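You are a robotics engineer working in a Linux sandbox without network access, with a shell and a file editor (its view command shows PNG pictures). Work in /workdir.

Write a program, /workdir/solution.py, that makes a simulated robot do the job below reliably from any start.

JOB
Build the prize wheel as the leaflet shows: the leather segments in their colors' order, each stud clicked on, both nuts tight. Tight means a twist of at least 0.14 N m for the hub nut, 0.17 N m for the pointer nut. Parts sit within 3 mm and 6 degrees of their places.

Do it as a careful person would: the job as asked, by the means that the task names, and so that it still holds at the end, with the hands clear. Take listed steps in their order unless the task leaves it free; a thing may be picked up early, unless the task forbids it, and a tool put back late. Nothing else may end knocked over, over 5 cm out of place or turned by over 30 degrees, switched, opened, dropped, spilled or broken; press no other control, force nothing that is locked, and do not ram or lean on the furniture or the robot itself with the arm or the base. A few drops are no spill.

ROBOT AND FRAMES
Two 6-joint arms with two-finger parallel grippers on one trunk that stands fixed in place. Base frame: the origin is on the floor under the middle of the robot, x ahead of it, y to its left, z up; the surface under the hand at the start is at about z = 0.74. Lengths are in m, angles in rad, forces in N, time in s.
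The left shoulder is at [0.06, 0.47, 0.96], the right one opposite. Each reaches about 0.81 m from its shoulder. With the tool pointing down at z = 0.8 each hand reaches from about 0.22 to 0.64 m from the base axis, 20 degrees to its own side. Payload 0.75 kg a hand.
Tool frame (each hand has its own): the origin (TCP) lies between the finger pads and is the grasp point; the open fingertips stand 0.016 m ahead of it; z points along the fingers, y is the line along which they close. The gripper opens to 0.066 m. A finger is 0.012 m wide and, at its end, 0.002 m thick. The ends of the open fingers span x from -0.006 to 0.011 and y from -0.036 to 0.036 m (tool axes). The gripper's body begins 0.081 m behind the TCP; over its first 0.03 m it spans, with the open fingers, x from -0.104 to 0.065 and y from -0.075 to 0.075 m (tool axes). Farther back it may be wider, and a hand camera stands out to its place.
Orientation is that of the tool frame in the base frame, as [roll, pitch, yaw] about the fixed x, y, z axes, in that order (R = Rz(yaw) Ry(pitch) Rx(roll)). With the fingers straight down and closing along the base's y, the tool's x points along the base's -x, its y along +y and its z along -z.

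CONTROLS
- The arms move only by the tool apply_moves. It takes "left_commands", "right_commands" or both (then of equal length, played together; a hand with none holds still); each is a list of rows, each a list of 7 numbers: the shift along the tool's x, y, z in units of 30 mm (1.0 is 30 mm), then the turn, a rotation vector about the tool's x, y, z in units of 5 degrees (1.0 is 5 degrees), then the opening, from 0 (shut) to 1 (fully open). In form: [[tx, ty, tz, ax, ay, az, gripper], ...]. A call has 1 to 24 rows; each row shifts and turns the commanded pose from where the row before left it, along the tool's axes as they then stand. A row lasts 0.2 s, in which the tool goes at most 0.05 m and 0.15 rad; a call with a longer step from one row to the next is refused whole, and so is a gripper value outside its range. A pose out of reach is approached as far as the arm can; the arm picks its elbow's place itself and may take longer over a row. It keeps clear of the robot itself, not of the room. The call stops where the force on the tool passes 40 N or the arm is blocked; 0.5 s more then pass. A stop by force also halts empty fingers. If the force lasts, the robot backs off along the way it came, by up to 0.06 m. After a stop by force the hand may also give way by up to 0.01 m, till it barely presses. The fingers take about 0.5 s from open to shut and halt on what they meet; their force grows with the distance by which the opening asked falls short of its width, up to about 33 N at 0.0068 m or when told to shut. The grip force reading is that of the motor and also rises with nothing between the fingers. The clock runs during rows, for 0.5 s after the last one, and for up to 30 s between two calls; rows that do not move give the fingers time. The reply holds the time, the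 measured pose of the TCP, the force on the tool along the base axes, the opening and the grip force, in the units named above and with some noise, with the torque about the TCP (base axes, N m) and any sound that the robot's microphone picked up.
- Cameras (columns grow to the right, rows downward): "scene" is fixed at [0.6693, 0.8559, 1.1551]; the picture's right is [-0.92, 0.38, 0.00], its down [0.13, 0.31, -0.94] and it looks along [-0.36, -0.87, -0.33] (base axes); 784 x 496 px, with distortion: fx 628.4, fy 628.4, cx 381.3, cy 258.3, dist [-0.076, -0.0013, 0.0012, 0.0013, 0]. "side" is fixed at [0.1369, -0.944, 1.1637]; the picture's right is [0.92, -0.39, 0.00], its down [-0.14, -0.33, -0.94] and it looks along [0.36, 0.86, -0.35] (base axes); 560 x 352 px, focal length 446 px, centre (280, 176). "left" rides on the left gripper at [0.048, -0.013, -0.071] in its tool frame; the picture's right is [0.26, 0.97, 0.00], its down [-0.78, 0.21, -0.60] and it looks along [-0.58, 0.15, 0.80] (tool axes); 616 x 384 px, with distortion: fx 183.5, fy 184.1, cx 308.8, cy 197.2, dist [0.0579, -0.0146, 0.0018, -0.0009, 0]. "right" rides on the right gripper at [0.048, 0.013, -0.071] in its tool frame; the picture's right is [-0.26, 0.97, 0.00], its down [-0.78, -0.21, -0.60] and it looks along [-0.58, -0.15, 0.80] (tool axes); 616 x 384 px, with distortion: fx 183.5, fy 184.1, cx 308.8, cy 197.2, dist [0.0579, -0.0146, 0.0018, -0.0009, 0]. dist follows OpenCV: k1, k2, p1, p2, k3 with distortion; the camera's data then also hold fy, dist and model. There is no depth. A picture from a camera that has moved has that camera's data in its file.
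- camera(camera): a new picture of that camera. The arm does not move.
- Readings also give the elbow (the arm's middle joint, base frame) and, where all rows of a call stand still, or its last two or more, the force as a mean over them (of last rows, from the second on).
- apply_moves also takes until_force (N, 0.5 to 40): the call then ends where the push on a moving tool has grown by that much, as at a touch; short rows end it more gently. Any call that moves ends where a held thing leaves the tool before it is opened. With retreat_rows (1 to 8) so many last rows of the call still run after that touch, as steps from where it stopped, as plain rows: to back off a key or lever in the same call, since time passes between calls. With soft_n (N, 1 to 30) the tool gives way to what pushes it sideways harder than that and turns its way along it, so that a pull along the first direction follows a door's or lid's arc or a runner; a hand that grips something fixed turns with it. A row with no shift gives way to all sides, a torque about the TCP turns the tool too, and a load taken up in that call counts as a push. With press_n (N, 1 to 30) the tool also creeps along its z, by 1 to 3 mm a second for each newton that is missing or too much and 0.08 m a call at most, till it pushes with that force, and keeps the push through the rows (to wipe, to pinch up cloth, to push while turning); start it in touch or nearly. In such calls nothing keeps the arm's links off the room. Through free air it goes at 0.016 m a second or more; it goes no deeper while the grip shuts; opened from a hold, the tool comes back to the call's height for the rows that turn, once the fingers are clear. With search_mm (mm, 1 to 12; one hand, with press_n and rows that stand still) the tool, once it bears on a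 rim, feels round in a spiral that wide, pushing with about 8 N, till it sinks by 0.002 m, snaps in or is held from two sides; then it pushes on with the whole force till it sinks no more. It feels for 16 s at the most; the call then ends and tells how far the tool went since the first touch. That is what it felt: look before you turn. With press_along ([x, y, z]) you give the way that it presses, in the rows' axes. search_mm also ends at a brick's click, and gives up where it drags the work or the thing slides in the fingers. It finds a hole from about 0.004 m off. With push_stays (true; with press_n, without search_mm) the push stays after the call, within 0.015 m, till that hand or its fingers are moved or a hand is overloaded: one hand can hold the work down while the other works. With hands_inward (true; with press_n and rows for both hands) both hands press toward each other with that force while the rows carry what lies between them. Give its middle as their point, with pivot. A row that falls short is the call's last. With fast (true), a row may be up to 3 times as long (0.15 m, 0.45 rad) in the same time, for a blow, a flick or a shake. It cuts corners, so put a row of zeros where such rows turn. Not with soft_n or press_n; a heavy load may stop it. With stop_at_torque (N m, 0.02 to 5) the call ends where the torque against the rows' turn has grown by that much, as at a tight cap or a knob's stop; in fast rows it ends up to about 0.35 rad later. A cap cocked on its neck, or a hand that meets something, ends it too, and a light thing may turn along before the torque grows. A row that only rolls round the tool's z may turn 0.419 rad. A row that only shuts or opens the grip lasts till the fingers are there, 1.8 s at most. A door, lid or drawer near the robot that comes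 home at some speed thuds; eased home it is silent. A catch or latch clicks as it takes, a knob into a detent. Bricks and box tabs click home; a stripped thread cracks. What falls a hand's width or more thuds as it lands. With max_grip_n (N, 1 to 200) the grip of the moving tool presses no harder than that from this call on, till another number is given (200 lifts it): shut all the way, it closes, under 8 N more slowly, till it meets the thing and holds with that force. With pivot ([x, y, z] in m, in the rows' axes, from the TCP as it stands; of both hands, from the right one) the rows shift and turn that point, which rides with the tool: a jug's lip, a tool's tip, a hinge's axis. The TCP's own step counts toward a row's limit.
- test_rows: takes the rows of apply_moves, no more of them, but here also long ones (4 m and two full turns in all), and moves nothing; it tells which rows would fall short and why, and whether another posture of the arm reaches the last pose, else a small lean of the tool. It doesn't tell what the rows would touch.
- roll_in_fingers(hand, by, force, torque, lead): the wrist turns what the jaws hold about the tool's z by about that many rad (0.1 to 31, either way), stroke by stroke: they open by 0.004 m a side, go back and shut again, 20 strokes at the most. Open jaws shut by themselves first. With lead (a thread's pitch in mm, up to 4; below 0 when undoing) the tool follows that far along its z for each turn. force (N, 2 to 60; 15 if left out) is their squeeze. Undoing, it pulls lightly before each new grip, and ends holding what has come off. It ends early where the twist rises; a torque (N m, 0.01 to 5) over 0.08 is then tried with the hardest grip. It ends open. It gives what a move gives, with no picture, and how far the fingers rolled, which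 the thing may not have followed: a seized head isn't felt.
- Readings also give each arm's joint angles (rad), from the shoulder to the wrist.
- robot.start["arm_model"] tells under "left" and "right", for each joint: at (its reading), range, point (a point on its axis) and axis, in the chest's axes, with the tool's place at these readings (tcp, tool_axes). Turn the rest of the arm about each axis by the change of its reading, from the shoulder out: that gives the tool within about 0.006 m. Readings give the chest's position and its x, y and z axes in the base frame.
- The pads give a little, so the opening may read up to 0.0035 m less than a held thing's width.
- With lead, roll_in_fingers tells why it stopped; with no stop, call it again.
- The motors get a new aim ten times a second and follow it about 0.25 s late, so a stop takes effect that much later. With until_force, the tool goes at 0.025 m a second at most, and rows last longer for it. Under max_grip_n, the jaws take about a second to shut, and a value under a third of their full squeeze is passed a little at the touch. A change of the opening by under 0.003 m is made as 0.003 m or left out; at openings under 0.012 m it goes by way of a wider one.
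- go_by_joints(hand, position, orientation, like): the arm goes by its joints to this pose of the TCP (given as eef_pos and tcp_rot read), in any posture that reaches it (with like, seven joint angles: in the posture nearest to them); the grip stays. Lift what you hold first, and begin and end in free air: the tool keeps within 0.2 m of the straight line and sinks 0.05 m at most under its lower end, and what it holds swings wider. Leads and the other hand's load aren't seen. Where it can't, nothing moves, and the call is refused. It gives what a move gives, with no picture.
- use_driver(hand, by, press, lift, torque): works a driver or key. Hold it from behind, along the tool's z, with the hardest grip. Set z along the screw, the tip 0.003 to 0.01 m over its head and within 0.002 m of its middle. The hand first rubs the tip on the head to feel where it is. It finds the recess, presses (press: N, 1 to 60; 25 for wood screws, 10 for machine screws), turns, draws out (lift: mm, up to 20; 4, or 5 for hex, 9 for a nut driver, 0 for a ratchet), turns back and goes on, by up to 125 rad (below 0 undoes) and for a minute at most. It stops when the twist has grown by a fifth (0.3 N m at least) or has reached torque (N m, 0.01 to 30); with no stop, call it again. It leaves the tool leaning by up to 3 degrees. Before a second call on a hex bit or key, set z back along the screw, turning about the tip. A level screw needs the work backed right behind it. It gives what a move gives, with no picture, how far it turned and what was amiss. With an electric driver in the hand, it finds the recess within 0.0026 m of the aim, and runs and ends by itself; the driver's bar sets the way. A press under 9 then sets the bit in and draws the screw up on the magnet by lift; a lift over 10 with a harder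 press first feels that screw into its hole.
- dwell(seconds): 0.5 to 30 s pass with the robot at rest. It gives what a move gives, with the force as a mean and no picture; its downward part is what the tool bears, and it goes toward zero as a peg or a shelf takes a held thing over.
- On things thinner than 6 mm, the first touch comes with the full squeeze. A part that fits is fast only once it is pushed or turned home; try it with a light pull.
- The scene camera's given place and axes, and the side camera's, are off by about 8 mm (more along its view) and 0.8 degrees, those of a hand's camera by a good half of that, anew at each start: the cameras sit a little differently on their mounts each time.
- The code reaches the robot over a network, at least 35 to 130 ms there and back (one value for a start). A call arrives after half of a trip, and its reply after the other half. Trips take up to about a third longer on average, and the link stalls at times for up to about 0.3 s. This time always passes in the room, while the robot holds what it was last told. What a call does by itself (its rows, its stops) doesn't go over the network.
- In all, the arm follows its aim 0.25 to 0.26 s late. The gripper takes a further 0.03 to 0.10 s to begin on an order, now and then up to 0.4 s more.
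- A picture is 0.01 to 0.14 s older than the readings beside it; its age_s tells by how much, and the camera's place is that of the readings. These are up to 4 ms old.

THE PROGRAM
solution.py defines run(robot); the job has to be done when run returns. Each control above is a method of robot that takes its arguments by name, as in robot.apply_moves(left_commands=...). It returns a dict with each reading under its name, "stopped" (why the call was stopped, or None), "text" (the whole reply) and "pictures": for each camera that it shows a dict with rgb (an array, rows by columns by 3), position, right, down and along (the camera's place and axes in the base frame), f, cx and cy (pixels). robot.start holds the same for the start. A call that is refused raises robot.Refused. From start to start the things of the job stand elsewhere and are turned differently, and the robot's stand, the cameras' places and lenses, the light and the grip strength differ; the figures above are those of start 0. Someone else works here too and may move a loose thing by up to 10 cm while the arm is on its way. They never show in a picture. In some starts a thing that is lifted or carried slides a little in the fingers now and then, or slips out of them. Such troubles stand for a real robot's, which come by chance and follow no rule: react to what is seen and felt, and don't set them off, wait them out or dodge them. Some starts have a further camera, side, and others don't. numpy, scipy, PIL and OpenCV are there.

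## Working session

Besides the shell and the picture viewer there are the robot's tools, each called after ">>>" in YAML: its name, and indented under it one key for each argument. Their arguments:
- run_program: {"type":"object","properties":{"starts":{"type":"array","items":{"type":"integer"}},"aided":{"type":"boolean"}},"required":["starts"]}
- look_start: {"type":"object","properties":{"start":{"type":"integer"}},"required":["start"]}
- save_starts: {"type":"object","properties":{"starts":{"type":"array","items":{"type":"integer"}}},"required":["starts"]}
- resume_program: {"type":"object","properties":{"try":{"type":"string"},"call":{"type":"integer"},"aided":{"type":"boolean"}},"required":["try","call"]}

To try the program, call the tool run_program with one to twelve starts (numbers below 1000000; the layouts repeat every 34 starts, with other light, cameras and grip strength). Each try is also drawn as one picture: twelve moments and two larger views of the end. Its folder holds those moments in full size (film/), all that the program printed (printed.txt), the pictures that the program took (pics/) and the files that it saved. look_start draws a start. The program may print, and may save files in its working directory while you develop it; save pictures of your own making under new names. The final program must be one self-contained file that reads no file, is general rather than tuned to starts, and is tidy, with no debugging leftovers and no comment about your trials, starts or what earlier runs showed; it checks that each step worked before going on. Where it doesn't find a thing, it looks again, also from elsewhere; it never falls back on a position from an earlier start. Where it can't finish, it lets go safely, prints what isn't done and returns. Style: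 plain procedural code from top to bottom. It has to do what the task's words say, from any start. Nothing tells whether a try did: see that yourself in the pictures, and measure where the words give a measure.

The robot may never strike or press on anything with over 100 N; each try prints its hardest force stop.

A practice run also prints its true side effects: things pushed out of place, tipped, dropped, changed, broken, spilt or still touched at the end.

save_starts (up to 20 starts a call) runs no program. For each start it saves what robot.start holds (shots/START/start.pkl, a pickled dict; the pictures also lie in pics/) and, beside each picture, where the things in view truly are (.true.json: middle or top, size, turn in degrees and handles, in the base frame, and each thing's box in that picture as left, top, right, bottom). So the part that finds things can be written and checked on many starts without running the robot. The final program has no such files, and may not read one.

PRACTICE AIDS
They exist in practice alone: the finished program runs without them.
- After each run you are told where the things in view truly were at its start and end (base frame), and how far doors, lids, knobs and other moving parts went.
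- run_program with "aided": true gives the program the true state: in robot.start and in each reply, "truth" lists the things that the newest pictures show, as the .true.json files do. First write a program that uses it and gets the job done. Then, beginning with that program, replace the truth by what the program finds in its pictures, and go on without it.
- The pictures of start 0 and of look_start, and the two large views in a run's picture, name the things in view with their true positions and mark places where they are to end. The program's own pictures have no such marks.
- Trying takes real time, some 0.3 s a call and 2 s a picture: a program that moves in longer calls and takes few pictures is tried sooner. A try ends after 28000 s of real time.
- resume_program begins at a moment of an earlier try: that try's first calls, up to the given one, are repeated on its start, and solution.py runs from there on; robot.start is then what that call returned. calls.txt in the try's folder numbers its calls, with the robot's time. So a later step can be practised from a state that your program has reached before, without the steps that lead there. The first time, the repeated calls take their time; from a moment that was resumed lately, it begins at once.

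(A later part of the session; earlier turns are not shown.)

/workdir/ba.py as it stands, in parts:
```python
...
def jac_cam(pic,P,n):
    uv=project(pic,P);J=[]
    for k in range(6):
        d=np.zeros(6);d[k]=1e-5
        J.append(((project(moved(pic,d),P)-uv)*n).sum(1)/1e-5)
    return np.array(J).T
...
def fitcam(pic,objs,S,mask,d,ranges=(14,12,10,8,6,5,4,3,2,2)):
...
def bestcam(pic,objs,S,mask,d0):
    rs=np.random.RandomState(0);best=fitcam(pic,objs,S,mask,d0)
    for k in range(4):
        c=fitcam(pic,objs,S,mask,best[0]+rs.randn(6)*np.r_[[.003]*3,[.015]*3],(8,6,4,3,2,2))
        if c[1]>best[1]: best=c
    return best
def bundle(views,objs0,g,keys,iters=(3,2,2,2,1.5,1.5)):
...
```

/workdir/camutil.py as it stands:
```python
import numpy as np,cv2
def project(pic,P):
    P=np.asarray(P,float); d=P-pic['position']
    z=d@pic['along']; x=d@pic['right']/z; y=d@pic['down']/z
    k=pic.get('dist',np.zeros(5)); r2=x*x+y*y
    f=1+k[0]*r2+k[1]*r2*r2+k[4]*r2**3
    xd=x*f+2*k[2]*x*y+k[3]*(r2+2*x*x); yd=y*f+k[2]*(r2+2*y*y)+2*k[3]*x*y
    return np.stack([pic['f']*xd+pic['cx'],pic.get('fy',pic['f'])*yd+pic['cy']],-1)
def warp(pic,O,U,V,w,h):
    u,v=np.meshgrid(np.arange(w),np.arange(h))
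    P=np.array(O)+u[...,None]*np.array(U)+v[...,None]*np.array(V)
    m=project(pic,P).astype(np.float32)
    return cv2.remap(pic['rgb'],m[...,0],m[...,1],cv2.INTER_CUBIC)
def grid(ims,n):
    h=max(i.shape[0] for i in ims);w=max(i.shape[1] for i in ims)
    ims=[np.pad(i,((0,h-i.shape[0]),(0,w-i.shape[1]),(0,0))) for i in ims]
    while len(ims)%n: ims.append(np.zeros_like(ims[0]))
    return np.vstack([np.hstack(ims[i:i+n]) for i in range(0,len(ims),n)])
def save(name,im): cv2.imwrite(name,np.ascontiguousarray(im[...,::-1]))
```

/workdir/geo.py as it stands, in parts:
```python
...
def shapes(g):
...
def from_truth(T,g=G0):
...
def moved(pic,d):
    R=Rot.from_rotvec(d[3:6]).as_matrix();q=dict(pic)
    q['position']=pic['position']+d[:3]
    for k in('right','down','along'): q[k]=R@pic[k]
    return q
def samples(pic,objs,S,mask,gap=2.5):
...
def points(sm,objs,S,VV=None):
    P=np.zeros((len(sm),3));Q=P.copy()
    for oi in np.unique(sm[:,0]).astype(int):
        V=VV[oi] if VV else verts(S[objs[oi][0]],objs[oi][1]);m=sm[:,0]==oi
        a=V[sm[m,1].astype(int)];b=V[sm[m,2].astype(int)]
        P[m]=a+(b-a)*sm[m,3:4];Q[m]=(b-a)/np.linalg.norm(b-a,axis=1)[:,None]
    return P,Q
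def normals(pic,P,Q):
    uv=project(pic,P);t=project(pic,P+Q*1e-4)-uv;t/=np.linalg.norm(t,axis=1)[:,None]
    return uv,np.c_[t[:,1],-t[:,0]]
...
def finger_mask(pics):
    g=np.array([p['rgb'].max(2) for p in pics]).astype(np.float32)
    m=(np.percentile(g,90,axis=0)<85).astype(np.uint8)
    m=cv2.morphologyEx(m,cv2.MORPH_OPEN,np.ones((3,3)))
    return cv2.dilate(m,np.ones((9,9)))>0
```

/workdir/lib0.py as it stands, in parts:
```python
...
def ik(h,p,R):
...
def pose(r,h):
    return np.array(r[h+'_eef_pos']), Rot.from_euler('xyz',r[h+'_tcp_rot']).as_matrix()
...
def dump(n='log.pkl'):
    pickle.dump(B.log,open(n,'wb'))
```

>>> run_program:
  starts: [35,45,51,52,54,55,57,64]
  aided: true

```text
start 35: the program ran to its end; ended at 75 s after 64 calls; force stops 0; side effects: none; picture: runs/008_start35/film.png
truly, at the start (base frame, m): wheel plinth middle [0.428, -0.06, 0.8], turned -90.0 degrees; nylon bush middle [0.352, 0.165, 0.76], turned -90.0 degrees; wheel disc middle [0.531, 0.304, 0.769], turned 167.0 degrees; red leather segment middle [0.524, -0.245, 0.759], turned 0.0 degrees; cream leather segment middle [0.328, -0.46, 0.759], turned 176.0 degrees; blue leather segment middle [0.407, -0.217, 0.759], turned 0.0 degrees; yellow leather segment middle [0.567, -0.46, 0.759], turned 30.0 degrees; black leather segment middle [0.567, -0.338, 0.759], turned 97.0 degrees; green leather segment middle [0.294, -0.219, 0.759], turned 143.0 degrees; hub cover middle [0.43, 0.098, 0.761], turned -90.0 degrees; pointer post middle [0.358, 0.098, 0.782], turned -90.0 degrees; pointer arrow middle [0.497, 0.102, 0.757], turned -147.0 degrees; dome stud middle [0.271, 0.333, 0.759], turned 24.0 degrees; dome stud middle [0.25, 0.273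, 0.747], turned 90.0 degrees; dome stud middle [0.335, 0.368, 0.747], turned 66.0 degrees; dome stud middle [0.283, -0.078, 0.759], turned -103.0 degrees
truly, at the end (base frame, m): wheel plinth middle [0.428, -0.06, 0.8], turned -90.0 degrees; nylon bush middle [0.352, 0.165, 0.76], turned -90.0 degrees; wheel disc middle [0.531, 0.304, 0.769], turned 167.0 degrees; red leather segment middle [0.524, -0.245, 0.759], turned 0.0 degrees; cream leather segment middle [0.328, -0.46, 0.759], turned 176.0 degrees; blue leather segment middle [0.407, -0.217, 0.759], turned 0.0 degrees; yellow leather segment middle [0.567, -0.46, 0.759], turned 30.0 degrees; black leather segment middle [0.567, -0.338, 0.759], turned 97.0 degrees; green leather segment middle [0.294, -0.219, 0.759], turned 143.0 degrees; hub cover middle [0.43, 0.098, 0.761], turned -90.0 degrees; pointer post middle [0.358, 0.098, 0.782], turned -90.0 degrees; pointer arrow middle [0.497, 0.102, 0.757], turned -147.0 degrees; dome stud middle [0.271, 0.333, 0.759], turned 24.0 degrees; dome stud middle [0.25, 0.273, 0.747], turned 90.0 degrees; dome stud middle [0.335, 0.368, 0.747], turned 66.0 degrees; dome stud middle [0.283, -0.078, 0.759], turned -103.0 degrees

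start 45: the program ran to its end; ended at 70 s after 64 calls; force stops 0; side effects: none; picture: runs/008_start45/film.png
truly, at the start (base frame, m): wheel plinth middle [0.497, -0.066, 0.8], turned 91.0 degrees; nylon bush middle [0.48, 0.166, 0.76], turned -138.0 degrees; wheel disc middle [0.534, 0.336, 0.769], turned -176.0 degrees; red leather segment middle [0.574, -0.245, 0.759], turned 0.0 degrees; cream leather segment middle [0.343, -0.372, 0.759], turned 169.0 degrees; blue leather segment middle [0.481, -0.245, 0.759], turned 0.0 degrees; yellow leather segment middle [0.659, -0.405, 0.756], turned 77.0 degrees; black leather segment middle [0.543, -0.357, 0.759], turned 72.0 degrees; green leather segment middle [0.351, -0.258, 0.759], turned 163.0 degrees; hub cover middle [0.48, 0.098, 0.761], turned -90.0 degrees; pointer post middle [0.406, 0.123, 0.782], turned -97.0 degrees; pointer arrow middle [0.558, 0.089, 0.757], turned -108.0 degrees; dome stud middle [0.307, 0.337, 0.747], turned 161.0 degrees; dome stud middle [0.35, 0.279, 0.759], turned -90.0 degrees; dome stud middle [0.363, 0.331, 0.759], turned 158.0 degrees; dome stud middle [0.275, 0.195, 0.747], turned -82.0 degrees
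truly, at the end (base frame, m): wheel plinth middle [0.497, -0.066, 0.8], turned 91.0 degrees; nylon bush middle [0.48, 0.166, 0.76], turned -138.0 degrees; wheel disc middle [0.534, 0.336, 0.769], turned -176.0 degrees; red leather segment middle [0.574, -0.245, 0.759], turned 0.0 degrees; cream leather segment middle [0.343, -0.372, 0.759], turned 169.0 degrees; blue leather segment middle [0.481, -0.245, 0.759], turned 0.0 degrees; yellow leather segment middle [0.659, -0.405, 0.756], turned 77.0 degrees; black leather segment middle [0.543, -0.357, 0.759], turned 72.0 degrees; green leather segment middle [0.351, -0.258, 0.759], turned 163.0 degrees; hub cover middle [0.48, 0.098, 0.761], turned -90.0 degrees; pointer post middle [0.406, 0.123, 0.782], turned -97.0 degrees; pointer arrow middle [0.558, 0.089, 0.757], turned -108.0 degrees; dome stud middle [0.307, 0.337, 0.747], turned 161.0 degrees; dome stud middle [0.35, 0.279, 0.759], turned -90.0 degrees; dome stud middle [0.363, 0.331, 0.759], turned 158.0 degrees; dome stud middle [0.275, 0.195, 0.747], turned -82.0 degrees

start 51: the program ran to its end; ended at 72 s after 64 calls; force stops 0; side effects: none; picture: runs/008_start51/film.png
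truly, at the start (base frame, m): wheel plinth middle [0.478, 0.04, 0.8], turned -90.0 degrees; nylon bush middle [0.402, 0.265, 0.76], turned -90.0 degrees; wheel disc middle [0.601, 0.381, 0.769], turned 100.0 degrees; red leather segment middle [0.587, -0.157, 0.759], turned 14.0 degrees; cream leather segment middle [0.351, -0.33, 0.759], turned 37.0 degrees; blue leather segment middle [0.496, -0.133, 0.759], turned 6.0 degrees; yellow leather segment middle [0.594, -0.356, 0.759], turned 115.0 degrees; black leather segment middle [0.481, -0.27, 0.759], turned 0.0 degrees; green leather segment middle [0.38, -0.159, 0.759], turned -82.0 degrees; hub cover middle [0.48, 0.198, 0.761], turned -90.0 degrees; pointer post middle [0.408, 0.198, 0.782], turned -90.0 degrees; pointer arrow middle [0.587, 0.183, 0.757], turned -134.0 degrees; dome stud middle [0.335, 0.335, 0.759], turned -60.0 degrees; dome stud middle [0.317, 0.264, 0.759], turned 114.0 degrees; dome stud middle [0.321, 0.42, 0.759], turned -1.0 degrees; dome stud middle [0.293, 0.462, 0.748], turned -133.0 degrees
truly, at the end (base frame, m): wheel plinth middle [0.478, 0.04, 0.8], turned -90.0 degrees; nylon bush middle [0.402, 0.265, 0.76], turned -90.0 degrees; wheel disc middle [0.601, 0.381, 0.769], turned 100.0 degrees; red leather segment middle [0.587, -0.157, 0.759], turned 14.0 degrees; cream leather segment middle [0.351, -0.33, 0.759], turned 37.0 degrees; blue leather segment middle [0.496, -0.133, 0.759], turned 6.0 degrees; yellow leather segment middle [0.594, -0.356, 0.759], turned 115.0 degrees; black leather segment middle [0.481, -0.27, 0.759], turned 0.0 degrees; green leather segment middle [0.38, -0.159, 0.759], turned -82.0 degrees; hub cover middle [0.48, 0.198, 0.761],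 turned -90.0 degrees; pointer post middle [0.408, 0.198, 0.782], turned -90.0 degrees; pointer arrow middle [0.587, 0.183, 0.757], turned -134.0 degrees; dome stud middle [0.335, 0.335, 0.759], turned -60.0 degrees; dome stud middle [0.317, 0.264, 0.759], turned 114.0 degrees; dome stud middle [0.321, 0.42, 0.759], turned -1.0 degrees; dome stud middle [0.293, 0.462, 0.748], turned -133.0 degrees

start 52: the program ran to its end; ended at 66 s after 64 calls; force stops 0; side effects: none; picture: runs/008_start52/film.png
truly, at the start (base frame, m): wheel plinth middle [0.385, -0.178, 0.8], turned -98.0 degrees; nylon bush middle [0.423, 0.058, 0.76], turned -6.0 degrees; wheel disc middle [0.586, 0.17, 0.769], turned 85.0 degrees; red leather segment middle [0.524, -0.345, 0.759], turned 0.0 degrees; cream leather segment middle [0.311, -0.502, 0.759], turned 26.0 degrees; blue leather segment middle [0.431, -0.345, 0.759], turned 0.0 degrees; yellow leather segment middle [0.549, -0.544, 0.759], turned 96.0 degrees; black leather segment middle [0.601, -0.451, 0.758], turned -96.0 degrees; green leather segment middle [0.338, -0.345, 0.759], turned 0.0 degrees; hub cover middle [0.43, -0.002, 0.761], turned -90.0 degrees; pointer post middle [0.349, 0.023, 0.782], turned -40.0 degrees; pointer arrow middle [0.554, -0.087, 0.757], turned -171.0 degrees; dome stud middle [0.315, 0.207, 0.759], turned 17.0 degrees; dome stud middle [0.266, 0.099, 0.759], turned 80.0 degrees; dome stud middle [0.397, 0.254, 0.759], turned 91.0 degrees; dome stud middle [0.328, 0.072, 0.759], turned 121.0 degrees
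truly, at the end (base frame, m): wheel plinth middle [0.385, -0.178, 0.8], turned -98.0 degrees; nylon bush middle [0.423, 0.058, 0.76], turned -6.0 degrees; wheel disc middle [0.586, 0.17, 0.769], turned 85.0 degrees; red leather segment middle [0.524, -0.345, 0.759], turned 0.0 degrees; cream leather segment middle [0.311, -0.502, 0.759], turned 26.0 degrees; blue leather segment middle [0.431, -0.345, 0.759], turned 0.0 degrees; yellow leather segment middle [0.549, -0.544, 0.759], turned 96.0 degrees; black leather segment middle [0.601, -0.451, 0.758], turned -96.0 degrees; green leather segment middle [0.338, -0.345, 0.759], turned 0.0 degrees; hub cover middle [0.43, -0.002, 0.761], turned -90.0 degrees; pointer post middle [0.349, 0.023, 0.782], turned -40.0 degrees; pointer arrow middle [0.554, -0.087, 0.757], turned -171.0 degrees; dome stud middle [0.315, 0.207, 0.759], turned 17.0 degrees; dome stud middle [0.266, 0.099, 0.759], turned 80.0 degrees; dome stud middle [0.397, 0.254, 0.759], turned 91.0 degrees; dome stud middle [0.328, 0.072, 0.759], turned 121.0 degrees

start 54: the program ran to its end; ended at 72 s after 64 calls; force stops 0; side effects: none; picture: runs/008_start54/film.png
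truly, at the start (base frame, m): wheel plinth middle [0.478, -0.21, 0.8], turned -90.0 degrees; nylon bush middle [0.402, 0.015, 0.76], turned -90.0 degrees; wheel disc middle [0.548, 0.17, 0.769], turned 92.0 degrees; red leather segment middle [0.574, -0.395, 0.759], turned 0.0 degrees; cream leather segment middle [0.345, -0.536, 0.759], turned -65.0 degrees; blue leather segment middle [0.5, -0.363, 0.759], turned 174.0 degrees; yellow leather segment middle [0.624, -0.599, 0.759], turned -56.0 degrees; black leather segment middle [0.495, -0.618, 0.759], turned -26.0 degrees; green leather segment middle [0.354, -0.38, 0.759], turned -100.0 degrees; hub cover middle [0.48, -0.052, 0.761], turned -90.0 degrees; pointer post middle [0.422, -0.034, 0.782], turned -117.0 degrees; pointer arrow middle [0.577, -0.052, 0.757], turned -90.0 degrees; dome stud middle [0.316, 0.194, 0.759], turned -179.0 degrees; dome stud middle [0.322, 0.159, 0.759], turned 180.0 degrees; dome stud middle [0.307, -0.042, 0.747], turned 90.0 degrees; dome stud middle [0.35, 0.037, 0.759], turned -90.0 degrees
truly, at the end (base frame, m): wheel plinth middle [0.478, -0.21, 0.8], turned -90.0 degrees; nylon bush middle [0.402, 0.015, 0.76], turned -90.0 degrees; wheel disc middle [0.548, 0.17, 0.769], turned 92.0 degrees; red leather segment middle [0.574, -0.395, 0.759], turned 0.0 degrees; cream leather segment middle [0.345, -0.536, 0.759], turned -65.0 degrees; blue leather segment middle [0.5, -0.363, 0.759], turned 174.0 degrees; yellow leather segment middle [0.624, -0.599, 0.759], turned -56.0 degrees; black leather segment middle [0.495, -0.618, 0.759], turned -26.0 degrees; green leather segment middle [0.354, -0.38, 0.759], turned -100.0 degrees; hub cover middle [0.48, -0.052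, 0.761], turned -90.0 degrees; pointer post middle [0.422, -0.034, 0.782], turned -117.0 degrees; pointer arrow middle [0.577, -0.052, 0.757], turned -90.0 degrees; dome stud middle [0.316, 0.194, 0.759], turned -179.0 degrees; dome stud middle [0.322, 0.159, 0.759], turned 180.0 degrees; dome stud middle [0.307, -0.042, 0.747], turned 90.0 degrees; dome stud middle [0.35, 0.037, 0.759], turned -90.0 degrees

start 55: the program ran to its end; ended at 80 s after 64 calls; force stops 0; side effects: none; picture: runs/008_start55/film.png
truly, at the start (base frame, m): wheel plinth middle [0.477, 0.04, 0.8], turned -90.0 degrees; nylon bush middle [0.402, 0.265, 0.76], turned -90.0 degrees; wheel disc middle [0.54, 0.35, 0.769], turned -90.0 degrees; red leather segment middle [0.58, -0.131, 0.759], turned 122.0 degrees; cream leather segment middle [0.528, -0.259, 0.759], turned -156.0 degrees; blue leather segment middle [0.481, -0.145, 0.759], turned 0.0 degrees; yellow leather segment middle [0.514, -0.369, 0.759], turned 110.0 degrees; black leather segment middle [0.64, -0.295, 0.759], turned 31.0 degrees; green leather segment middle [0.338, -0.154, 0.759], turned 23.0 degrees; hub cover middle [0.48, 0.198, 0.761], turned -90.0 degrees; pointer post middle [0.408, 0.198, 0.782], turned -90.0 degrees; pointer arrow middle [0.574, 0.199, 0.757], turned -46.0 degrees; dome stud middle [0.307, 0.257, 0.747], turned -90.0 degrees; dome stud middle [0.414, 0.468, 0.747], turned -25.0 degrees; dome stud middle [0.453, 0.487, 0.748], turned 82.0 degrees; dome stud middle [0.327, 0.311, 0.759], turned -128.0 degrees
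truly, at the end (base frame, m): wheel plinth middle [0.477, 0.04, 0.8], turned -90.0 degrees; nylon bush middle [0.402, 0.265, 0.76], turned -90.0 degrees; wheel disc middle [0.54, 0.35, 0.769], turned -90.0 degrees; red leather segment middle [0.58, -0.131, 0.759], turned 122.0 degrees; cream leather segment middle [0.528, -0.259, 0.759], turned -156.0 degrees; blue leather segment middle [0.481, -0.145, 0.759], turned 0.0 degrees; yellow leather segment middle [0.514, -0.369, 0.759], turned 110.0 degrees; black leather segment middle [0.64, -0.295, 0.759], turned 31.0 degrees; green leather segment middle [0.338, -0.154, 0.759], turned 23.0 degrees; hub cover middle [0.48, 0.198, 0.761], turned -90.0 degrees; pointer post middle [0.408, 0.198, 0.782], turned -90.0 degrees; pointer arrow middle [0.574, 0.199, 0.757], turned -46.0 degrees; dome stud middle [0.307, 0.257, 0.747], turned -90.0 degrees; dome stud middle [0.414, 0.468, 0.747], turned -25.0 degrees; dome stud middle [0.453, 0.487, 0.748], turned 82.0 degrees; dome stud middle [0.327, 0.311, 0.759], turned -128.0 degrees

start 57: the program ran to its end; ended at 85 s after 64 calls; force stops 0; side effects: none; picture: runs/008_start57/film.png
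truly, at the start (base frame, m): wheel plinth middle [0.428, -0.01, 0.8], turned -90.0 degrees; nylon bush middle [0.352, 0.215, 0.76], turned -90.0 degrees; wheel disc middle [0.528, 0.359, 0.769], turned -128.0 degrees; red leather segment middle [0.546, -0.208, 0.759], turned -11.0 degrees; cream leather segment middle [0.339, -0.404, 0.759], turned 170.0 degrees; blue leather segment middle [0.431, -0.195, 0.759], turned 0.0 degrees; yellow leather segment middle [0.544, -0.388, 0.759], turned 155.0 degrees; black leather segment middle [0.431, -0.32, 0.759], turned 0.0 degrees; green leather segment middle [0.312, -0.166, 0.759], turned 80.0 degrees; hub cover middle [0.43, 0.148, 0.761], turned -90.0 degrees; pointer post middle [0.358, 0.148, 0.782], turned -90.0 degrees; pointer arrow middle [0.534, 0.132, 0.757], turned -90.0 degrees; dome stud middle [0.3, 0.375, 0.759], turned -90.0 degrees; dome stud middle [0.283, 0.314, 0.759], turned 153.0 degrees; dome stud middle [0.29, 0.253, 0.759], turned 47.0 degrees; dome stud middle [0.302, 0.44, 0.747], turned -98.0 degrees
truly, at the end (base frame, m): wheel plinth middle [0.428, -0.01, 0.8], turned -90.0 degrees; nylon bush middle [0.352, 0.215, 0.76], turned -90.0 degrees; wheel disc middle [0.528, 0.359, 0.769], turned -128.0 degrees; red leather segment middle [0.546, -0.208, 0.759], turned -11.0 degrees; cream leather segment middle [0.339, -0.404, 0.759], turned 170.0 degrees; blue leather segment middle [0.431, -0.195, 0.759], turned 0.0 degrees; yellow leather segment middle [0.544, -0.388, 0.759], turned 155.0 degrees; black leather segment middle [0.431, -0.32, 0.759], turned 0.0 degrees; green leather segment middle [0.312, -0.166, 0.759], turned 80.0 degrees; hub cover middle [0.43, 0.148, 0.761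], turned -90.0 degrees; pointer post middle [0.358, 0.148, 0.782], turned -90.0 degrees; pointer arrow middle [0.534, 0.132, 0.757], turned -90.0 degrees; dome stud middle [0.3, 0.375, 0.759], turned -90.0 degrees; dome stud middle [0.283, 0.314, 0.759], turned 153.0 degrees; dome stud middle [0.29, 0.253, 0.759], turned 47.0 degrees; dome stud middle [0.302, 0.44, 0.747], turned -98.0 degrees

start 64: the program ran to its end; ended at 78 s after 64 calls; force stops 0; side effects: none; picture: runs/008_start64/film.png
truly, at the start (base frame, m): wheel plinth middle [0.478, -0.06, 0.8], turned -90.0 degrees; nylon bush middle [0.405, 0.205, 0.76], turned -32.0 degrees; wheel disc middle [0.611, 0.271, 0.769], turned 79.0 degrees; red leather segment middle [0.574, -0.245, 0.759], turned 0.0 degrees; cream leather segment middle [0.399, -0.446, 0.759], turned -179.0 degrees; blue leather segment middle [0.481, -0.245, 0.759], turned 0.0 degrees; yellow leather segment middle [0.623, -0.448, 0.759], turned -96.0 degrees; black leather segment middle [0.481, -0.37, 0.759], turned 0.0 degrees; green leather segment middle [0.361, -0.229, 0.759], turned 138.0 degrees; hub cover middle [0.48, 0.098, 0.761], turned -90.0 degrees; pointer post middle [0.408, 0.098, 0.782], turned -90.0 degrees; pointer arrow middle [0.577, 0.098, 0.757], turned -90.0 degrees; dome stud middle [0.306, 0.317, 0.747], turned 36.0 degrees; dome stud middle [0.297, 0.398, 0.747], turned -158.0 degrees; dome stud middle [0.297, 0.135, 0.747], turned 97.0 degrees; dome stud middle [0.307, 0.27, 0.747], turned 90.0 degrees
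truly, at the end (base frame, m): wheel plinth middle [0.478, -0.06, 0.8], turned -90.0 degrees; nylon bush middle [0.405, 0.205, 0.76], turned -32.0 degrees; wheel disc middle [0.611, 0.271, 0.769], turned 79.0 degrees; red leather segment middle [0.574, -0.245, 0.759], turned 0.0 degrees; cream leather segment middle [0.399, -0.446, 0.759], turned -179.0 degrees; blue leather segment middle [0.481, -0.245, 0.759], turned 0.0 degrees; yellow leather segment middle [0.623, -0.448, 0.759], turned -96.0 degrees; black leather segment middle [0.481, -0.37, 0.759], turned 0.0 degrees; green leather segment middle [0.361, -0.229, 0.759], turned 138.0 degrees; hub cover middle [0.48, 0.098, 0.761], turned -90.0 degrees; pointer post middle [0.408, 0.098, 0.782], turned -90.0 degrees; pointer arrow middle [0.577, 0.098, 0.757], turned -90.0 degrees; dome stud middle [0.306, 0.317, 0.747], turned 36.0 degrees; dome stud middle [0.297, 0.398, 0.747], turned -158.0 degrees; dome stud middle [0.297, 0.135, 0.747], turned 97.0 degrees; dome stud middle [0.307, 0.27, 0.747], turned 90.0 degrees
```

```bash
ls -la --time-style=full-iso /workdir/runs/008*/log.pkl; df -h /workdir
```

```text
-rw-r--r-- 1 agent agent 21499605 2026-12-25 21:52:30.361882075 +0000 /workdir/runs/008_start35/log.pkl
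-rw-r--r-- 1 agent agent 21499543 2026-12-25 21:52:21.513882472 +0000 /workdir/runs/008_start45/log.pkl
-rw-r--r-- 1 agent agent 21499698 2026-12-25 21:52:01.517883370 +0000 /workdir/runs/008_start51/log.pkl
-rw-r--r-- 1 agent agent 21499654 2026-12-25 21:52:23.525882382 +0000 /workdir/runs/008_start52/log.pkl
-rw-r--r-- 1 agent agent 21499732 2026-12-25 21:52:01.141883387 +0000 /workdir/runs/008_start54/log.pkl
-rw-r--r-- 1 agent agent 21499632 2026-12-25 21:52:08.717883047 +0000 /workdir/runs/008_start55/log.pkl
-rw-r--r-- 1 agent agent 21499784 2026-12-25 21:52:09.461883014 +0000 /workdir/runs/008_start57/log.pkl
-rw-r--r-- 1 agent agent 21499673 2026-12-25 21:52:30.749882058 +0000 /workdir/runs/008_start64/log.pkl
Filesystem      Size  Used Avail Use% Mounted on
/dev/vda        252G  2.0G   80G   3% /
```

```bash
cd /workdir; python3 - <<'E'
from geo import *
ims=[]
for s in (35,45,51,52,54,55,57,64):
    L=pickle.load(open(f'runs/008_start{s}/log.pkl','rb'))
    ims+=[L[i]['pic']['rgb'][:200] for i in (0,1,19)]
save('v/a.png',grid(ims,3))
E
```

```text
(no output)
```

View /workdir/v/a.png

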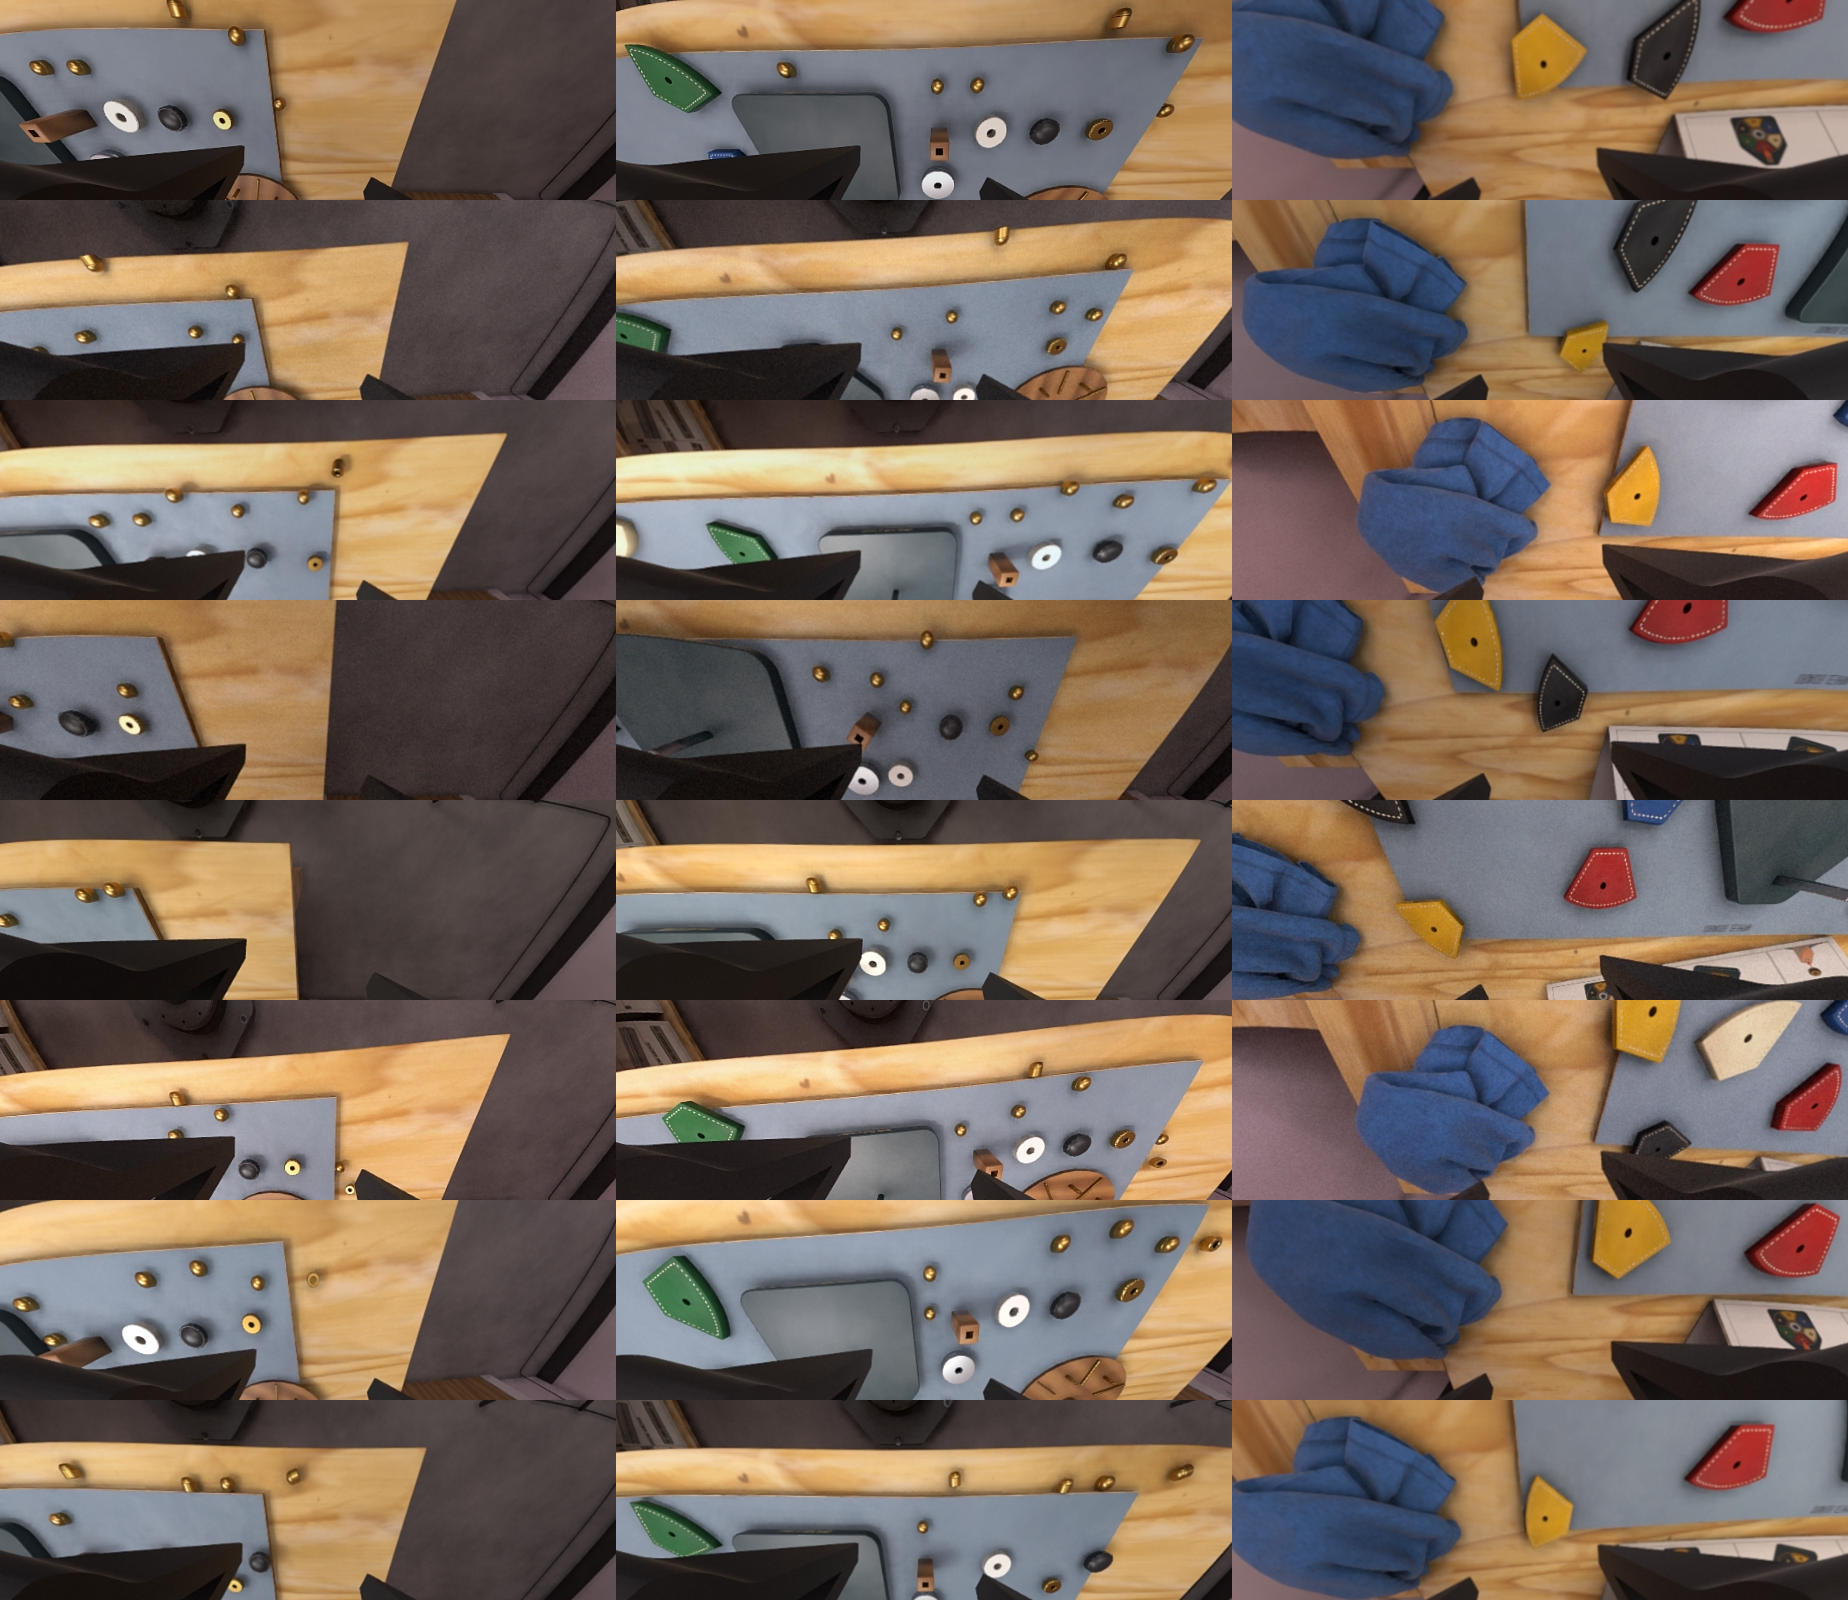

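```bash
cd /workdir; cat > fit2.py <<'E'
import os;os.environ['OMP_NUM_THREADS']='1';os.environ['OPENBLAS_NUM_THREADS']='1'
from fing import *
import sys
from lib0 import ik,fk,pose
G1=dict(G0,pl_h=20,pl_rc=20,sp_h=79,sp_t=86,th_r=2.2,pp_w=3.8,pp_h=88.5,d_h=8,d_pr=3,d_r1=89,d_rw=1,s_in=35,s_wi=17,s_hr=3.4,b_hr=5.3,p_hw=4.2,a_back=11,a_wb=11.5,a_mid=30,a_hw=4.1)
def campose(pic): return pic['position'],np.c_[pic['right'],pic['down'],pic['along']]
def go(s):
    L=pickle.load(open(f'runs/008_start{s}/log.pkl','rb'))
    objs=[o for o in from_truth(L[0]['truth'])];S=shapes(G1)
    o1=[o for o in objs if o[0]!='stud']
    M={h:finger_mask([l['pic'] for l in L if l['cam']==h]) for h in('left','right')}
    views=[]
    for h in M:
        ls=[l for l in L if l['cam']==h];rs=np.random.RandomState(0)
        # common start guess
        best=(None,0)
        for k in range(14):
            l=ls[[2,1,6,7][k%4]]
            c=fitcam(l['pic'],o1,S,M[h],rs.randn(6)*np.r_[[.005]*3,[.03]*3])
            if c[1]>best[1]: best=c
        for l in ls:
            try: d,sc=bestcam(l['pic'],o1,S,M[h],best[0])
            except Exception as e: continue
            n=len(samples(moved(l['pic'],d),o1,S,M[h]))
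            if sc>0.55 and n>250: views.append(dict(pic=l['pic'],d=d,mask=M[h],cam=h,r=l['r'],sc=sc,n=n))
    o2,g,sd=bundle(views,o1,G1,list(G1),(3,2,2,2,1.5,1.5))
    for v in views:
        p=moved(v['pic'],v['d']);sm=samples(p,o2,shapes(g),v['mask']);P,Q=points(sm,o2,shapes(g));uv,n=normals(p,P,Q);J=jac_cam(p,P,n);v['H']=J.T@J/10
        v['true']=campose(p);v['rep']=campose(v['pic']);del v['pic'],v['mask']
    pickle.dump((views,o2,g),open(f'ba_{s}.pkl','wb'));print(s,len(views))
if __name__=='__main__':
    from multiprocessing import Pool
    Pool(2).map(go,(35,45,51,52,54,55,57,64))
E
time python3 fit2.py | grep -v res; python3 - <<'E'
from fit2 import *
gs=[pickle.load(open(f'/workdir/ba_{s}.pkl','rb'))[2] for s in (35,45,51,52,54,55,57,64)]
print({k:(round(float(np.mean([g[k] for g in gs])),2),round(float(np.std([g[k] for g in gs])),2)) for k in gs[0]})
V=pickle.load(open('/workdir/ba_51.pkl','rb'))[0]
for v in V:
    p,R=pose(v['r'],v['cam']);C,Rc=v['rep']
    print(v['cam'],round(v['sc'],2),v['n'],np.round(v['d'][:3]*1e3,1),np.round(np.degrees(v['d'][3:]),1),np.round(R.T@(C-p)*1e3,1),np.round(Rot.from_matrix(R.T@Rc).as_rotvec(),4),np.round(ik(v['cam'],p,R),2))
E
```

```text
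35 27
51 29
55 22
57 29
45 30
52 27
54 29
64 30
{'pl_h': (18.98, 0.12), 'pl_sh': (59.57, 0.16), 'pl_nose': (24.98, 0.1), 'pl_rc': (19.7, 0.09), 'sp_r': (4.79, 0.05), 'sp_h': (79.2, 0.22), 'sp_t': (85.24, 0.18), 'th_r': (2.07, 0.11), 'pp_u': (125.42, 0.08), 'pp_w': (3.64, 0.05), 'pp_h': (87.26, 0.27), 'pp_t': (96.0, 0.0), 'd_h': (7.3, 0.12), 'd_br': (12.68, 0.03), 'd_hr': (5.33, 0.08), 'd_pr': (2.82, 0.05), 'd_pR': (66.29, 0.04), 'd_ph': (29.92, 0.14), 'd_r0': (42.62, 0.16), 'd_r1': (89.24, 0.06), 'd_rw': (0.98, 0.06), 'd_rh': (11.82, 0.16), 's_in': (34.95, 0.38), 's_wi': (16.74, 0.1), 's_wo': (42.78, 0.08), 's_hr': (3.05, 0.1), 'b_hr': (5.18, 0.11), 'c_hr': (5.53, 0.23), 'p_hw': (4.02, 0.07), 'a_back': (11.31, 0.11), 'a_wb': (11.54, 0.08), 'a_mid': (29.67, 0.17), 'a_hw': (4.04, 0.07)}
left 0.84 515 [-6.5  5.1  4.5] [ 1.8 -1.2 -2. ] [ 47.8 -12.1 -70.2] [-0.5436 -0.4179  1.268 ] [ 0.18 -0.2   2.19  0.01  1.14 -0.07]
left 0.78 780 [-9.1  0.9  2.5] [ 0.3 -1.9 -1.8] [ 47.7 -12.4 -70.3] [-0.5446 -0.4183  1.2659] [ 0.96  0.4   1.41 -0.    1.33  0.69]
left 0.74 1478 [-9.5 -0.   1.4] [ 0.8 -1.9 -1.3] [ 48.1 -12.4 -70.7] [-0.5457 -0.4188  1.2666] [ 0.77  0.74  0.85 -0.    1.35  0.52]
left 0.72 956 [-6.   0.7  5.3] [ 2.1 -1.1 -1.7] [ 48.3 -12.1 -70.5] [-0.5454 -0.4188  1.2684] [ 0.24  0.32  1.57  0.01  1.27 -0.02]
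left 0.8 846 [-6.4  0.9  4.3] [ 2.  -1.1 -1.4] [ 48.1 -12.2 -70.5] [-0.5459 -0.4178  1.2663] [ 0.19  0.67  0.97  0.01  1.42 -0.07]
left 0.76 879 [-9.2  0.4  0.7] [ 1.4 -1.8 -1.5] [ 47.4 -12.4 -70.6] [-0.5449 -0.4208  1.2633] [0.58 0.75 0.88 0.   1.07 0.32]
left 0.73 1117 [-8.8 -1.7  2.7] [ 0.6 -1.6 -1.4] [ 48.  -12.3 -70.4] [-0.5459 -0.4155  1.2643] [ 0.82  0.75  0.83 -0.01  1.56  0.76]
left 0.73 883 [-7.   1.5  1.7] [ 1.9 -1.1 -2.3] [ 48.6 -12.2 -70.8] [-0.5438 -0.4203  1.2657] [ 0.18  0.08  2.17  0.03  0.12 -0.17]
left 0.79 820 [-6.4  1.6  4.4] [ 2.1 -0.8 -1.9] [ 48.  -12.2 -70.7] [-0.5422 -0.4164  1.2651] [ 0.11  0.41  1.49  0.01  0.98 -0.03]
left 0.72 1103 [-6.9  2.9  2.7] [ 1.4 -1.6 -2.1] [ 48.7 -12.4 -70.5] [-0.5444 -0.4178  1.2652] [ 0.43 -0.01  1.97  0.    0.92  0.25]
left 0.82 670 [-6.9  1.   2.3] [ 1.9 -1.  -2.2] [ 48.6 -12.3 -69.9] [-0.5435 -0.4182  1.2663] [ 0.22  0.19  2.02  0.06  0.14 -0.19]
left 0.75 881 [-5.7  1.5  4.8] [ 2.1 -1.  -1.4] [ 48.  -12.2 -70.8] [-0.5425 -0.4159  1.2664] [ 0.15  0.66  1.01  0.01  1.47 -0.15]
left 0.68 1298 [-8.3  1.5  0.8] [ 0.8 -2.  -2.1] [ 48.6 -12.3 -70.3] [-0.5472 -0.4179  1.2661] [0.81 0.34 1.65 0.   0.65 0.29]
left 0.74 816 [-6.3  1.2  4.9] [ 2.  -1.  -1.2] [ 48.3 -12.  -70.5] [-0.5438 -0.4181  1.267 ] [ 0.13  0.65  0.91  0.01  1.58 -0.1 ]
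left 0.8 1060 [1.3 3.  6.9] [ 2.2 -1.3 -1.6] [ 48.7 -12.5 -70.1] [-0.5432 -0.4185  1.2659] [ 0.14  0.64  1.13  0.01  1.37 -1.3 ]
right 0.8 738 [-1.7 -1.3  1.3] [0.9 0.8 1.3] [ 47.3  12.8 -71.4] [-0.4505 -0.5821  1.761 ] [ 0.8   0.16  1.78 -0.    1.21  0.54]
right 0.66 884 [-0.5 -3.8  1.6] [1.  0.7 1.5] [ 47.3  13.2 -71.3] [-0.4509 -0.5813  1.7607] [0.64 0.57 1.13 0.   1.39 0.38]
right 0.72 418 [-0.1 -4.1  1.3] [0.9 0.5 1.4] [ 47.6  13.  -71.5] [-0.4495 -0.5806  1.761 ] [-0.01  0.28  1.62  0.02  1.25 -0.27]
right 0.87 289 [-0.6 -4.5  0.1] [0.8 0.3 1.6] [ 47.4  12.6 -71.6] [-0.4504 -0.5814  1.7613] [-0.01  0.62  1.06  0.02  1.38 -0.27]
right 0.62 660 [-0.1 -3.2  1.2] [0.6 0.5 1.6] [ 47.6  12.8 -71.4] [-0.448  -0.5846  1.7609] [0.44 0.7  0.93 0.01 1.28 0.18]
right 0.75 939 [ 0.4 -1.7  3.3] [0.5 1.  1.5] [ 47.6  12.4 -71.4] [-0.4492 -0.584   1.7598] [ 0.93  0.6   1.02 -0.    1.27 -0.25]
right 0.72 839 [-1.  -2.5  1.7] [0.8 0.6 1.5] [ 48.1  13.  -71.3] [-0.4487 -0.5812  1.7604] [0.64 0.79 0.79 0.   1.57 1.21]
right 0.78 865 [ 0.9 -1.8  2.3] [0.3 0.5 1.3] [ 47.3  12.6 -71.4] [-0.451  -0.5842  1.7591] [ 0.87  0.56  1.26 -0.01  0.82 -0.04]
right 0.76 843 [ 0.1 -1.6  1.4] [0.4 0.6 1.3] [ 48.3  12.8 -71.8] [-0.4475 -0.577   1.7601] [ 0.64  0.32  1.53 -0.    1.03 -0.09]
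right 0.69 1024 [ 1.3 -1.1  2.6] [0.  0.1 0.9] [ 47.3  12.8 -70.8] [-0.4506 -0.5867  1.7603] [0.95 0.32 1.77 0.   0.27 0.15]
right 0.71 1248 [ 0.7 -2.3  1.1] [-0.2 -0.1  0.9] [ 47.9  12.7 -71.5] [-0.4495 -0.5803  1.7608] [ 0.64  0.02  2.11 -0.01  0.24  0.28]
right 0.69 981 [ 0.7 -1.5  2.5] [0.3 0.4 1.2] [ 47.3  12.6 -71.1] [-0.4502 -0.5834  1.7603] [ 0.87  0.57  1.29 -0.    0.76  0.15]
right 0.79 1001 [-0.6 -1.8  0.6] [0.7 1.  1.4] [ 48.1  12.5 -71.5] [-0.4483 -0.5805  1.7559] [ 0.65  0.57  1.16  0.01  1.42 -1.19]
right 0.82 732 [ 1.7 -1.7  3. ] [-0.   0.3  1. ] [ 47.6  12.1 -71. ] [-0.4497 -0.5845  1.76  ] [ 0.93  0.4   1.62 -0.01  0.36 -0.34]
real	2m57.642s
user	5m48.605s
sys	0m0.541s
```

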